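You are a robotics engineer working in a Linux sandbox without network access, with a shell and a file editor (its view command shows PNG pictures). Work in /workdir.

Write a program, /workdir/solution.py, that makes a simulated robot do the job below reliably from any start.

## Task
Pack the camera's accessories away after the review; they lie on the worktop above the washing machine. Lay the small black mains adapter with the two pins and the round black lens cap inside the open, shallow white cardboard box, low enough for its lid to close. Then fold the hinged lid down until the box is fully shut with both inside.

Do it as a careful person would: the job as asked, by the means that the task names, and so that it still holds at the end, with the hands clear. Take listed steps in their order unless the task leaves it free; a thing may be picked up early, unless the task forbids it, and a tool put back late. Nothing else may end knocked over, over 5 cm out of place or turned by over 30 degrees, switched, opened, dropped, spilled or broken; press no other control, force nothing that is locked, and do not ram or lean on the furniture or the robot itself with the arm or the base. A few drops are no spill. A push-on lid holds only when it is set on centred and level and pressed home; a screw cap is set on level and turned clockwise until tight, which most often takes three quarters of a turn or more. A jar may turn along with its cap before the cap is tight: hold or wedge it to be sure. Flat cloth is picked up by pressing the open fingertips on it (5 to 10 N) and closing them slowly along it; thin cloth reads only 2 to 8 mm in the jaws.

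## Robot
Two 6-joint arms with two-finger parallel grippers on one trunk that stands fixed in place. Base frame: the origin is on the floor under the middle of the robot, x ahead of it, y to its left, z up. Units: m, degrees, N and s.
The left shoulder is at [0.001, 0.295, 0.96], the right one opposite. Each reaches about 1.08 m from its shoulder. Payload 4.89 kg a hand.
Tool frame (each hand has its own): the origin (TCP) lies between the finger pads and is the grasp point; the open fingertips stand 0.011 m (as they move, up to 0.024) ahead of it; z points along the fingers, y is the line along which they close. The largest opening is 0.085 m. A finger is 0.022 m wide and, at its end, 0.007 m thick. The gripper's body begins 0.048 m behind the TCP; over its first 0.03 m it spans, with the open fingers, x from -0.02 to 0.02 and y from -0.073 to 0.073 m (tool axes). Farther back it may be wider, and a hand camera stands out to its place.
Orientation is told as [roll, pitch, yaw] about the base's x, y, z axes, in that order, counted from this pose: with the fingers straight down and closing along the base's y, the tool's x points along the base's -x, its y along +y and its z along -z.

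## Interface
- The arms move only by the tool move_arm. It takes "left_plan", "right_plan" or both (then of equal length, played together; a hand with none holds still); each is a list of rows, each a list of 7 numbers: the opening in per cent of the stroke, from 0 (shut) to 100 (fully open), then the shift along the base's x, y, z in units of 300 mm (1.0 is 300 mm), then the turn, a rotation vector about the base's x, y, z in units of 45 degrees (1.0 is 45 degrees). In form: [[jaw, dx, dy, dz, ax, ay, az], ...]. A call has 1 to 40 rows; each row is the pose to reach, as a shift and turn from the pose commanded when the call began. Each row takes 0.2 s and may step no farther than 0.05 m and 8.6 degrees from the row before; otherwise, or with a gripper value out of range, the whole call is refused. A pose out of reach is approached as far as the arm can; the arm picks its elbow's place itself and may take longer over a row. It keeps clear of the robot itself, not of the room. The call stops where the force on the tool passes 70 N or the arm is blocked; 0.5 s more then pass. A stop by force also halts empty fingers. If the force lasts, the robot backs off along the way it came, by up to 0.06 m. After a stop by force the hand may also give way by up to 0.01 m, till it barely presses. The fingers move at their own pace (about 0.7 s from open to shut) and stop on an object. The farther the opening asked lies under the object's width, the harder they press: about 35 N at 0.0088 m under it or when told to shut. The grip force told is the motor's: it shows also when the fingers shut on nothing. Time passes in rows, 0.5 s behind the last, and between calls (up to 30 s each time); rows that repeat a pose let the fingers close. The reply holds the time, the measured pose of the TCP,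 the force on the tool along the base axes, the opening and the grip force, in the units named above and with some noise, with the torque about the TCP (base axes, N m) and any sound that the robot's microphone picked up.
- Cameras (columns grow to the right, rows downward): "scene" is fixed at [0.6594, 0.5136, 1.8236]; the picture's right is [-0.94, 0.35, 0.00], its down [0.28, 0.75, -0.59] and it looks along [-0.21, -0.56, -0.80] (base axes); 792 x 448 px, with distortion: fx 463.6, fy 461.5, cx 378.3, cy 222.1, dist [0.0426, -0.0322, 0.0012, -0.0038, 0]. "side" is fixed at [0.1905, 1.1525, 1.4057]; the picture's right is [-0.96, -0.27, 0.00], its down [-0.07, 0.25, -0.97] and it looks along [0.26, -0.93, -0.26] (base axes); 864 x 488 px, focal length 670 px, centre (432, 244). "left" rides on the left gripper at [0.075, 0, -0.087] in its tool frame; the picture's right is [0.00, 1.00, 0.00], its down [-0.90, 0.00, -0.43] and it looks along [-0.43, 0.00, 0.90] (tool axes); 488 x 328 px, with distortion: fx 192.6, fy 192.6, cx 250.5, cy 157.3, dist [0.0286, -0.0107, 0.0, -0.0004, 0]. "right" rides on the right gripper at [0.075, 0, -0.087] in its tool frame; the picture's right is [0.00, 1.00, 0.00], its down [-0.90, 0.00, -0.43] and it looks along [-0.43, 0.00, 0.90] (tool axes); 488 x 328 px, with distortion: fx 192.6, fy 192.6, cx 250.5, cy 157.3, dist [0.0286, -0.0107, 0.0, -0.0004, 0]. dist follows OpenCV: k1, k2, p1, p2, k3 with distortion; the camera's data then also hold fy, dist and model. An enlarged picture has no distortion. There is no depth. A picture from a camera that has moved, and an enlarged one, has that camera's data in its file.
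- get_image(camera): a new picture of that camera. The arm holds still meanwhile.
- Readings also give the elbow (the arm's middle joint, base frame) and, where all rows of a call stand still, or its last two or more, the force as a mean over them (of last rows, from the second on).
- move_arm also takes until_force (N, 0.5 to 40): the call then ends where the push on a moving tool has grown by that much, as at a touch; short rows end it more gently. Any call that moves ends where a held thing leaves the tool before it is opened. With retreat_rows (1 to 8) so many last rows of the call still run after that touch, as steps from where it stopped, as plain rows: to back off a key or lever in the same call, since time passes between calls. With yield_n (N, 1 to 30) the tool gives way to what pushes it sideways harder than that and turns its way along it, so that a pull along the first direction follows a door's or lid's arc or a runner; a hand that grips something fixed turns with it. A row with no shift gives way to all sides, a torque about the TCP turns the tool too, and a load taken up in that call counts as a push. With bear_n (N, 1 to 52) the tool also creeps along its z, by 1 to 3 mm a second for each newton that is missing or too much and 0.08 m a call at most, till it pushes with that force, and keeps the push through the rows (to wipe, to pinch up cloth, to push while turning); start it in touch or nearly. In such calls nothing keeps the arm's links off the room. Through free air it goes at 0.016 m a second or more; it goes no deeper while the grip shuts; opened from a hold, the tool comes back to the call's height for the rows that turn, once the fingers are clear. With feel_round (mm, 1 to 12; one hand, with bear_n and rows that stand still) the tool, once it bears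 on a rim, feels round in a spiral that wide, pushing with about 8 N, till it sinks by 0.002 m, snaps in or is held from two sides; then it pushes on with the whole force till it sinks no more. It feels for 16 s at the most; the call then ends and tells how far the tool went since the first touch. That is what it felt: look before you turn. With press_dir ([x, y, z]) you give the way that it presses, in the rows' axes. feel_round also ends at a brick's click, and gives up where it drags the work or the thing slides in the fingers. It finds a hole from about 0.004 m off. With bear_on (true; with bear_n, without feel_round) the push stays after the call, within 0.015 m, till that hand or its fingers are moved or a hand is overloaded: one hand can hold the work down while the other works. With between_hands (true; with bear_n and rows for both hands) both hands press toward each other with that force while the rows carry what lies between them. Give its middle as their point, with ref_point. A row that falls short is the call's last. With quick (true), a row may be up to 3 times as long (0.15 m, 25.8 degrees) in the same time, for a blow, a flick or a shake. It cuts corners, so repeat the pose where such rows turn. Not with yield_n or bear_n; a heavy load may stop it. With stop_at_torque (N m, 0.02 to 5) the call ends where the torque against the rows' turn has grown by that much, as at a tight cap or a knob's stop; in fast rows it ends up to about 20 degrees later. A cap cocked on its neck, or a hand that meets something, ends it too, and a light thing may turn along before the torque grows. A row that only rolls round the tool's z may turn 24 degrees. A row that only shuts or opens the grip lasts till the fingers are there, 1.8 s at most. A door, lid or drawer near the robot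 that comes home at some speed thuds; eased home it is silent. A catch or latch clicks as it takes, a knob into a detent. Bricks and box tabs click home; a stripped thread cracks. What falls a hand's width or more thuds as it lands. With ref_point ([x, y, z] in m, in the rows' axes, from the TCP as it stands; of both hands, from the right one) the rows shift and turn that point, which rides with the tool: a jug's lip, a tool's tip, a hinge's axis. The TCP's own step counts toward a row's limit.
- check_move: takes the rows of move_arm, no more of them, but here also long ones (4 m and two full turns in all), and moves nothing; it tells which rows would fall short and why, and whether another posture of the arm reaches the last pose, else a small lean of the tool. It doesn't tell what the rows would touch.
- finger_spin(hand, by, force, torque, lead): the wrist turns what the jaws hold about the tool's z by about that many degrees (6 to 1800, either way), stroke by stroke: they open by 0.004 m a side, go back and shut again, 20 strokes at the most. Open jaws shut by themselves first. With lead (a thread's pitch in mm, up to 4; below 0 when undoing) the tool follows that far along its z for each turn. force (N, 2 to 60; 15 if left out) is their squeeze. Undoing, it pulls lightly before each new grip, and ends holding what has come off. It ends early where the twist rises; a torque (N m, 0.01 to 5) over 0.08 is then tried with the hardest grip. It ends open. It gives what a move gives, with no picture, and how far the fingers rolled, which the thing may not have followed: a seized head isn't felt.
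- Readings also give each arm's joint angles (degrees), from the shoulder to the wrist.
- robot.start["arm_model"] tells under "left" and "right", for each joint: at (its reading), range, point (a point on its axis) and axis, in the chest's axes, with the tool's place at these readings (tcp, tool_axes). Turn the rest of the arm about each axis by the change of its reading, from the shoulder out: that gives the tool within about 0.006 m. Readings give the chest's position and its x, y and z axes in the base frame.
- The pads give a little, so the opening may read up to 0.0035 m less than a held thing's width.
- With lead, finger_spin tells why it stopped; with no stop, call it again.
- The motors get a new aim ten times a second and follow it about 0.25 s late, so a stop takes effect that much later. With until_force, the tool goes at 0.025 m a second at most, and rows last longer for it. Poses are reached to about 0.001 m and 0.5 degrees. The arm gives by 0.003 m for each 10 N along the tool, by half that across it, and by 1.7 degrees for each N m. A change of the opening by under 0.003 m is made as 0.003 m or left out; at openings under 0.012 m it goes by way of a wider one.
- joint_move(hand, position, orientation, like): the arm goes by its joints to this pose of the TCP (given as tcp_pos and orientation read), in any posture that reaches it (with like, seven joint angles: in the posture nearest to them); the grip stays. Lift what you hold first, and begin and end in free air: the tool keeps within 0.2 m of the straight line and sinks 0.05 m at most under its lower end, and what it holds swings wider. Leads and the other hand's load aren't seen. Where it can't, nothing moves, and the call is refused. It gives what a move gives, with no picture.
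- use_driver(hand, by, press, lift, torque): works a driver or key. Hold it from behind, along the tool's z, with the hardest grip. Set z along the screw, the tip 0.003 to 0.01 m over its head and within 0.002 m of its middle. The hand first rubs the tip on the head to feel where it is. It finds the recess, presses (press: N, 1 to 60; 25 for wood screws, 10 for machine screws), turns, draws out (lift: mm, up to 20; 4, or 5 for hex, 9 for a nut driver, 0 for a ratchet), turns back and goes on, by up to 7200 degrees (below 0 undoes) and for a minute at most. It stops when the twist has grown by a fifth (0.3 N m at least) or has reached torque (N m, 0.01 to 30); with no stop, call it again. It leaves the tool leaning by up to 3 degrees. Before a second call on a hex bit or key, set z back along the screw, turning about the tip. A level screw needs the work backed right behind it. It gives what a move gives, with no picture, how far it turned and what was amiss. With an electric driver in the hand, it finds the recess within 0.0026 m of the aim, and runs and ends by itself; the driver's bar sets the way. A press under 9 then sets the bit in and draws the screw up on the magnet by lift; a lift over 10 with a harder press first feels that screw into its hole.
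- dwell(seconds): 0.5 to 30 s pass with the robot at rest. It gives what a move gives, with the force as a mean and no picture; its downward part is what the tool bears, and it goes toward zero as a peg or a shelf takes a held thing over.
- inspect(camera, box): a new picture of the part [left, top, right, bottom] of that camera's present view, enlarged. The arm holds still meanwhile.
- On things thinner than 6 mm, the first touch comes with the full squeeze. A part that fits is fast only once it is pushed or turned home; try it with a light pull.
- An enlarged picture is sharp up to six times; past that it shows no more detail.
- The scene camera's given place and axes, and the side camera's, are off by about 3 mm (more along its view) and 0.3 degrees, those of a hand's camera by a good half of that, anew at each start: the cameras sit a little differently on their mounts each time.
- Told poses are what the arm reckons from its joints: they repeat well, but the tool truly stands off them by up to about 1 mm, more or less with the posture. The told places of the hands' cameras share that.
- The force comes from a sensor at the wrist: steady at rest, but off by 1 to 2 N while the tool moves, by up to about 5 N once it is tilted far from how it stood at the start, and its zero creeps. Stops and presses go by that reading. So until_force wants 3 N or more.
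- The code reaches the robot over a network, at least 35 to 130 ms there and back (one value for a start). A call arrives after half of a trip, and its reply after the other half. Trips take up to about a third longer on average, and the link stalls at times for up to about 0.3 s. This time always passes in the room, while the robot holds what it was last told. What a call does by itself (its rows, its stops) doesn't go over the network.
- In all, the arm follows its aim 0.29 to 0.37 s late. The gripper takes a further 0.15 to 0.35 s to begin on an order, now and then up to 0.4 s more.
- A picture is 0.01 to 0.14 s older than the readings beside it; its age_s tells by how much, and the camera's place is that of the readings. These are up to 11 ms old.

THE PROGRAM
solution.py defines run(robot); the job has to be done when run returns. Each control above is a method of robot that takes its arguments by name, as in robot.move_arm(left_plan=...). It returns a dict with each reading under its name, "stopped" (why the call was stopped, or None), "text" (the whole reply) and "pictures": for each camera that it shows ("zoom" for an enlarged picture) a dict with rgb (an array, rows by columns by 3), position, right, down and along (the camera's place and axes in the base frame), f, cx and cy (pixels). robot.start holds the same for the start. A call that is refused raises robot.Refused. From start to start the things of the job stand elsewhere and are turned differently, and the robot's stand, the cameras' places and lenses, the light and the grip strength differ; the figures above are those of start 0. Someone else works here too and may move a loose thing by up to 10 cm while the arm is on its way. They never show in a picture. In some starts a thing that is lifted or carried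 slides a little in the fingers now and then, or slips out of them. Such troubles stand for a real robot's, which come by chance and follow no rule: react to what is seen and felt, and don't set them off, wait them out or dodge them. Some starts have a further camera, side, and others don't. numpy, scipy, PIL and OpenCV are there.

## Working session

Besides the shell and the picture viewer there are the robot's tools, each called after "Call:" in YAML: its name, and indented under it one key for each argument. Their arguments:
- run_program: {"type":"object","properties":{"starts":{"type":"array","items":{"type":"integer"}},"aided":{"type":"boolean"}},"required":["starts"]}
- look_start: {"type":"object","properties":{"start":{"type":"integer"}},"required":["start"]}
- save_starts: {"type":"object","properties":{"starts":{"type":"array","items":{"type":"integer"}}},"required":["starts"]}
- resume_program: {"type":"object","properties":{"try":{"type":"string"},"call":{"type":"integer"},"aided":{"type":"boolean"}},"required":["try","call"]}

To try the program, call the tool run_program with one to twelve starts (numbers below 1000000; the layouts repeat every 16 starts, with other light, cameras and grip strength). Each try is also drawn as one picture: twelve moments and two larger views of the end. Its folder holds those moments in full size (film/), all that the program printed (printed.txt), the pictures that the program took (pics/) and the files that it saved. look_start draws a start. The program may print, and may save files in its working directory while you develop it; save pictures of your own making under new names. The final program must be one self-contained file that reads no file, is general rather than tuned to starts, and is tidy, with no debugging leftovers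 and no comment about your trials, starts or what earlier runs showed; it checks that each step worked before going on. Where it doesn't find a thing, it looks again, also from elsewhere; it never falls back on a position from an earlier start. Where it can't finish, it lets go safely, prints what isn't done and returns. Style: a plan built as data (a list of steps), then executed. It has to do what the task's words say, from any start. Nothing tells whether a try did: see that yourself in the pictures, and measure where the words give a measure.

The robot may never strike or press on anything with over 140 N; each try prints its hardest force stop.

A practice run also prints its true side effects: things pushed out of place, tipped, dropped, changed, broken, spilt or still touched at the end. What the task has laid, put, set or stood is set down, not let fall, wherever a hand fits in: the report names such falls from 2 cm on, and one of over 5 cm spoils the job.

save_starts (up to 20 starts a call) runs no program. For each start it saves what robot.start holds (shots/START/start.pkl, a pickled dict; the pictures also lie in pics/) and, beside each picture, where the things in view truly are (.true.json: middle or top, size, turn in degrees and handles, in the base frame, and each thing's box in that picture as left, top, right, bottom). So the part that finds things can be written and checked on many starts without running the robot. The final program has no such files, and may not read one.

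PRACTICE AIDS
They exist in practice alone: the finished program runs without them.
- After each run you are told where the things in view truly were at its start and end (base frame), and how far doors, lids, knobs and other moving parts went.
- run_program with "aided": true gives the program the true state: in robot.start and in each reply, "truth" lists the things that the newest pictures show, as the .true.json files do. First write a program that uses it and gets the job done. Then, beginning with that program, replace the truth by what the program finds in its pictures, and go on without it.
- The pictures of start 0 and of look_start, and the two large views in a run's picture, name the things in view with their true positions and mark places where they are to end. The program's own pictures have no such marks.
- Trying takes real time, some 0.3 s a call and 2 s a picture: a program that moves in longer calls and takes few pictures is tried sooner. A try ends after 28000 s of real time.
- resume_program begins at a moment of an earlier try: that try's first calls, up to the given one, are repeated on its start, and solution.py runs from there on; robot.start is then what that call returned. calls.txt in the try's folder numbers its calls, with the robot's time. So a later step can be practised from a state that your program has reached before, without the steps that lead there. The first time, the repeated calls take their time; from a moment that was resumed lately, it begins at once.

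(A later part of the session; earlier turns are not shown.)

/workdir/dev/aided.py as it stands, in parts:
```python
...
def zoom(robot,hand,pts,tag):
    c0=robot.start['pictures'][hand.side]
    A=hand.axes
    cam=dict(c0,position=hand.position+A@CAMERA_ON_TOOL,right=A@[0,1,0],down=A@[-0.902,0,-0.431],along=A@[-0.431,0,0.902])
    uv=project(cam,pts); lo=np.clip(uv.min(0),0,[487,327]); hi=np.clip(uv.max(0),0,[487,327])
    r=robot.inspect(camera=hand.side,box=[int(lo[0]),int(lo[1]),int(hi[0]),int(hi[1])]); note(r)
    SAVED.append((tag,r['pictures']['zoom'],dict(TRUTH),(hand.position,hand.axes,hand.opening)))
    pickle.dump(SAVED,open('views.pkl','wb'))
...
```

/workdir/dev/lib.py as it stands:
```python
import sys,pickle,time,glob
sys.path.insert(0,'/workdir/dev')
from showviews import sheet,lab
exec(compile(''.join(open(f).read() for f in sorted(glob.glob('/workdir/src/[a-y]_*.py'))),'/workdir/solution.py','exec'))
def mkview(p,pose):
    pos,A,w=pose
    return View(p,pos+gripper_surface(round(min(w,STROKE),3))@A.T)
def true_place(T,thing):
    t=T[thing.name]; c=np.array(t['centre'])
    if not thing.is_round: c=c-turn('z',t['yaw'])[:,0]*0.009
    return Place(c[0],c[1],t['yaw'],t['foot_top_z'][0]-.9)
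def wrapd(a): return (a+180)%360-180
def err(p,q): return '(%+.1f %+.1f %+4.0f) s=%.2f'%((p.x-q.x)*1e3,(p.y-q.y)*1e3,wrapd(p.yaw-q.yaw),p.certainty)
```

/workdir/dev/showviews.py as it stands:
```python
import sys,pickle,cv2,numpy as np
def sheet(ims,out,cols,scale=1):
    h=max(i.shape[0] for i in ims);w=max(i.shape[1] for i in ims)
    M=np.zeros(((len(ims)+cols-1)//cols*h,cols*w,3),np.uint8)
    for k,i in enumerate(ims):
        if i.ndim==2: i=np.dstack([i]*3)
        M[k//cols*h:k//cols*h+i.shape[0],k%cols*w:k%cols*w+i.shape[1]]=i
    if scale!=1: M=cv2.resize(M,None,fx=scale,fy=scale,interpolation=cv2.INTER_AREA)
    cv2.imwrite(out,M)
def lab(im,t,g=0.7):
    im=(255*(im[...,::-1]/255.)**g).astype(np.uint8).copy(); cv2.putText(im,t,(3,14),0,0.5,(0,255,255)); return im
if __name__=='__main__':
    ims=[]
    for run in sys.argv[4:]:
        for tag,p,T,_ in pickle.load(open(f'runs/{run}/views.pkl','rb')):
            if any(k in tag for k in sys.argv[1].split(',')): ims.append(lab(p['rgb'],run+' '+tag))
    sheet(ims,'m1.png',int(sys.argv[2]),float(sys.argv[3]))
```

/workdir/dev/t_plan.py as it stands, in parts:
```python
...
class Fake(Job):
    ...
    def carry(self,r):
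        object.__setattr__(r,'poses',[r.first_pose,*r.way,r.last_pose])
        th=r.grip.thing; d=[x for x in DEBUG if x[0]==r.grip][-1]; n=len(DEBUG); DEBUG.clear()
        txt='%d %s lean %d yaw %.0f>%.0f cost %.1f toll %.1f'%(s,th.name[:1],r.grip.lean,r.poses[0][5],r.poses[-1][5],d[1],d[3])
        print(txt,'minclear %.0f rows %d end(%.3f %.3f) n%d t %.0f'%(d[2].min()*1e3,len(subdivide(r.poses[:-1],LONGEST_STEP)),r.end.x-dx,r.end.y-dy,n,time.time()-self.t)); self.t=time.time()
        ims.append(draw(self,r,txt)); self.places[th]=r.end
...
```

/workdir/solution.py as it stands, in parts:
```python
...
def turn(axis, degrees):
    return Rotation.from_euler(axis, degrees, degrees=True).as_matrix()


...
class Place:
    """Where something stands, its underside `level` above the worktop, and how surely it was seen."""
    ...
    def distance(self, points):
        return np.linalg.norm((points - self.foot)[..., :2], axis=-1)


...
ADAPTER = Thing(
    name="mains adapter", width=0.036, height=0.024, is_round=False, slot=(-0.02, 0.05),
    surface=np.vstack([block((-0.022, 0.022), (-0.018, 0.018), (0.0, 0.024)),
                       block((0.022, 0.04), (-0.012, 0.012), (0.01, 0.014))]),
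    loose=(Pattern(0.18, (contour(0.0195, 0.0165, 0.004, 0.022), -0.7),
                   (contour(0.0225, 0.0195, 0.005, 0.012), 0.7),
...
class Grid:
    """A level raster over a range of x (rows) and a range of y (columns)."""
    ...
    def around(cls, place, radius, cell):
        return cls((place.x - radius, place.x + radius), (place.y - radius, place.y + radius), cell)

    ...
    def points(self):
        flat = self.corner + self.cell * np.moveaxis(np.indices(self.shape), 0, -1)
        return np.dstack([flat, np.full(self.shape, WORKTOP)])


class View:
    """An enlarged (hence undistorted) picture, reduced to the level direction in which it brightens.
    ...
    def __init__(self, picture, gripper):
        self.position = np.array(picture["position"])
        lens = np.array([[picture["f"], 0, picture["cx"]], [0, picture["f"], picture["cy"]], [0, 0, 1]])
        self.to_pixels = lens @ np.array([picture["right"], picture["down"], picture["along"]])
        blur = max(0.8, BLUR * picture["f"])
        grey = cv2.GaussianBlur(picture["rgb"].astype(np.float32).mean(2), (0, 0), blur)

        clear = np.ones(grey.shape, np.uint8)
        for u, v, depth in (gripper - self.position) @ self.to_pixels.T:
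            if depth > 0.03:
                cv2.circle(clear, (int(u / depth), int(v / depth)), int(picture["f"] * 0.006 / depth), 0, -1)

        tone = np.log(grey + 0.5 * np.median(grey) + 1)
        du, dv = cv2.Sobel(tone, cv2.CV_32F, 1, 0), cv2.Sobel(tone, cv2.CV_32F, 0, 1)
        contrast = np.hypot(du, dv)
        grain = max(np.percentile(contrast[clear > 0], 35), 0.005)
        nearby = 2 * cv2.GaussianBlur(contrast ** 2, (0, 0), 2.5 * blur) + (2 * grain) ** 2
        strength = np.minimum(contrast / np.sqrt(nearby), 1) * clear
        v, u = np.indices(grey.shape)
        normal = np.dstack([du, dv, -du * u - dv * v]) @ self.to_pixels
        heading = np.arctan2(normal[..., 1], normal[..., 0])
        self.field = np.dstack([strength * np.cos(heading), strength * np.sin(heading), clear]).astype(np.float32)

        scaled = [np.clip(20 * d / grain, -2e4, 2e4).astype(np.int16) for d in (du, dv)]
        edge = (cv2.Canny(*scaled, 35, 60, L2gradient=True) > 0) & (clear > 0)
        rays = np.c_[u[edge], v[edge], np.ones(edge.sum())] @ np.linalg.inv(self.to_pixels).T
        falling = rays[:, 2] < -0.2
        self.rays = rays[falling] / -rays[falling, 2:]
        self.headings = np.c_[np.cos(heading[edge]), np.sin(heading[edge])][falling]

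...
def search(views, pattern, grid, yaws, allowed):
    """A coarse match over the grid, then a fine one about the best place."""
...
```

```bash
cd /workdir; md5sum solution.py runs/033_start367/solution.py
cat > dev/t_story.py <<'EOF'
from lib import *
import json
def load(f):
    p=json.load(open(f[:-4]+'.json')); p['rgb']=cv2.imread(f)[...,::-1]; return p
for s,n in ((356,5),(357,5),(360,5),(361,16)):
    fs=sorted(glob.glob(f'runs/033_start{s}/pics/*zoom.png')); out=[]
    for g in range(n):
        ps=[load(f) for f in fs[36+3*g:39+3*g]]
        if ps[1]['f']<250: out.append('box'); continue
        views=[View(p,np.zeros((0,3))) for p in ps]; c=Place(*(np.array(ps[1]['position'][:2])+[.02,0]),0); grid=Grid.around(c,.17,.0015); pat=ADAPTER.loose[0]
        q=search(views,pat,grid,pat.yaws,c.distance(grid.points())<.12); out.append('(%.3f %.3f)'%(q.x,q.y) if q.certainty>1.15 else '-')
    print(s,*out)
R=[((.65,-.11),(.634,-.066,-94),(.646,-.145)),((.6,-.21),(.577,-.165,115),(.599,-.246)),((.6,-.21),(.558,-.156,-120),(.586,-.221)),((.65,-.11),(.642,-.056,99),(.645,-.133)),((.6,-.11),(.577,-.064,-4),(.6,-.133)),((.6,-.16),(.566,-.118,-124),(.596,-.189)),((.65,-.21),(.611,-.167,-123),(.649,-.231)),((.65,-.16),(.642,-.115,84),(.646,-.196)),((.65,-.16),(.612,-.115,-124),(.642,-.181)),((.65,-.16),(.676,-.107,54),(.635,-.173)),((.65,-.16),(.615,-.107,145),(.644,-.184)),((.7,-.16),(.689,-.11,82),(.695,-.186))]
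half=np.array([.085,.099]); box=np.array([[x,y] for x in(-.031,.031) for y in(-.018,.018)])
print('least gap to wall, mm: adapter %.0f cap %.0f'%(1e3*min((half-np.abs(box@turn('z',a[2])[:2,:2].T+a[:2]-b)).min() for b,a,c in R),1e3*min((half-np.abs(np.subtract(c,b))).min()-.0295 for b,a,c in R)))
print('leaflet turn',np.degrees(np.arctan2(.553-.56,.07)-np.arctan2(.552-.548,.07)).round())
EOF
python dev/t_story.py
```

```text
17bad84b9e2bed98a23d7e559c810ca8  solution.py
17bad84b9e2bed98a23d7e559c810ca8  runs/033_start367/solution.py
356 - (0.524 0.177) - (0.550 0.123) (0.549 0.123)
357 - (0.587 0.137) - (0.649 0.139) (0.650 0.138)
360 - (0.533 0.258) - - (0.617 0.249)
361 - (0.560 0.187) (0.807 0.227) (0.806 0.227) (0.833 0.182) (0.832 0.182) (0.832 0.181) (0.831 0.182) (0.831 0.182) (0.754 0.160) (0.755 0.161) (0.755 0.153) (0.755 0.154) - box box
least gap to wall, mm: adapter 9 cap 34
leaflet turn -9.0
```

View /workdir/runs/033_start361/film.png

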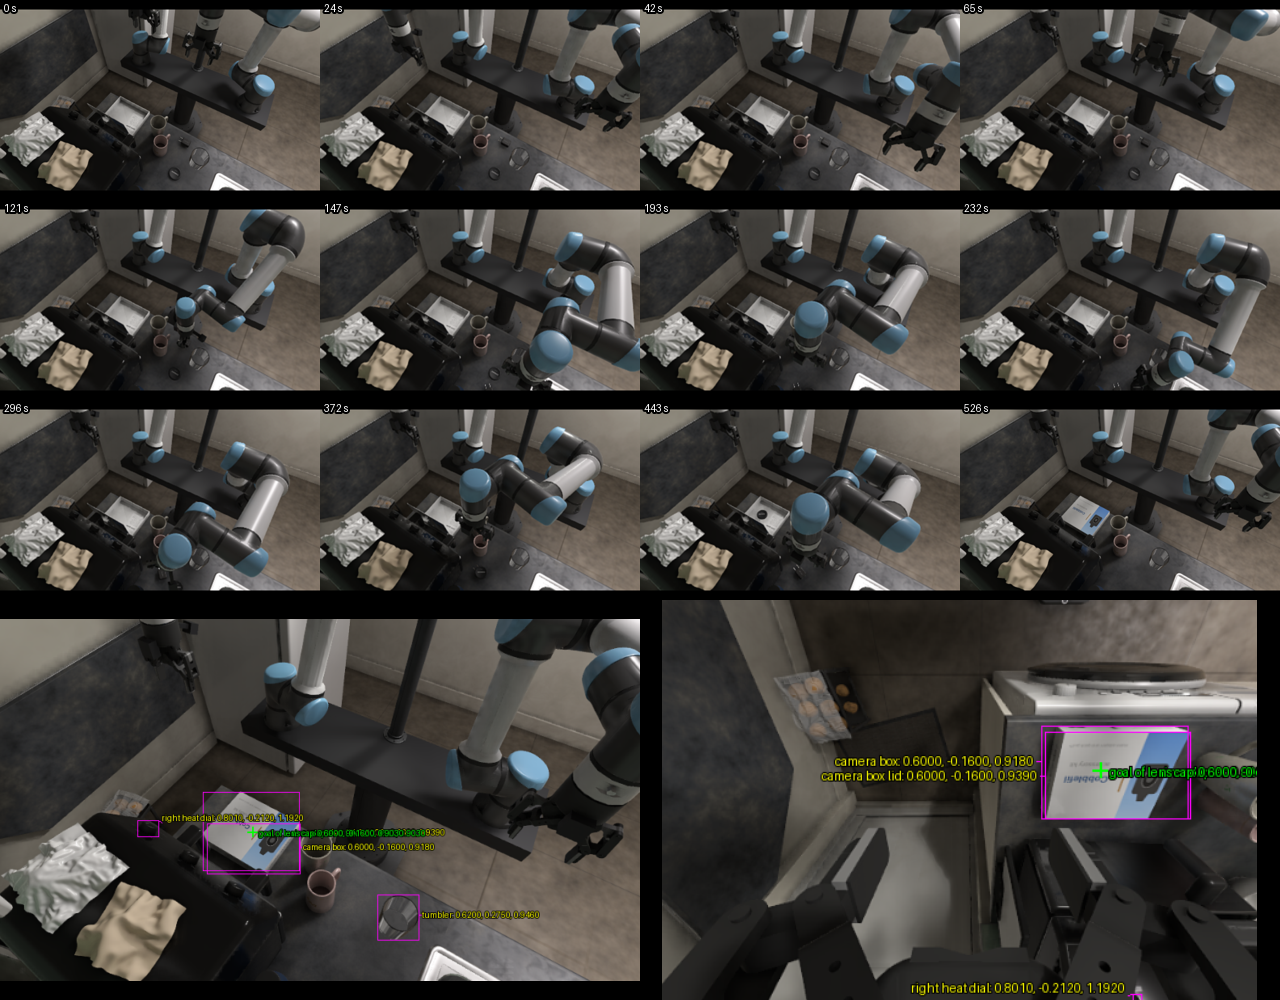

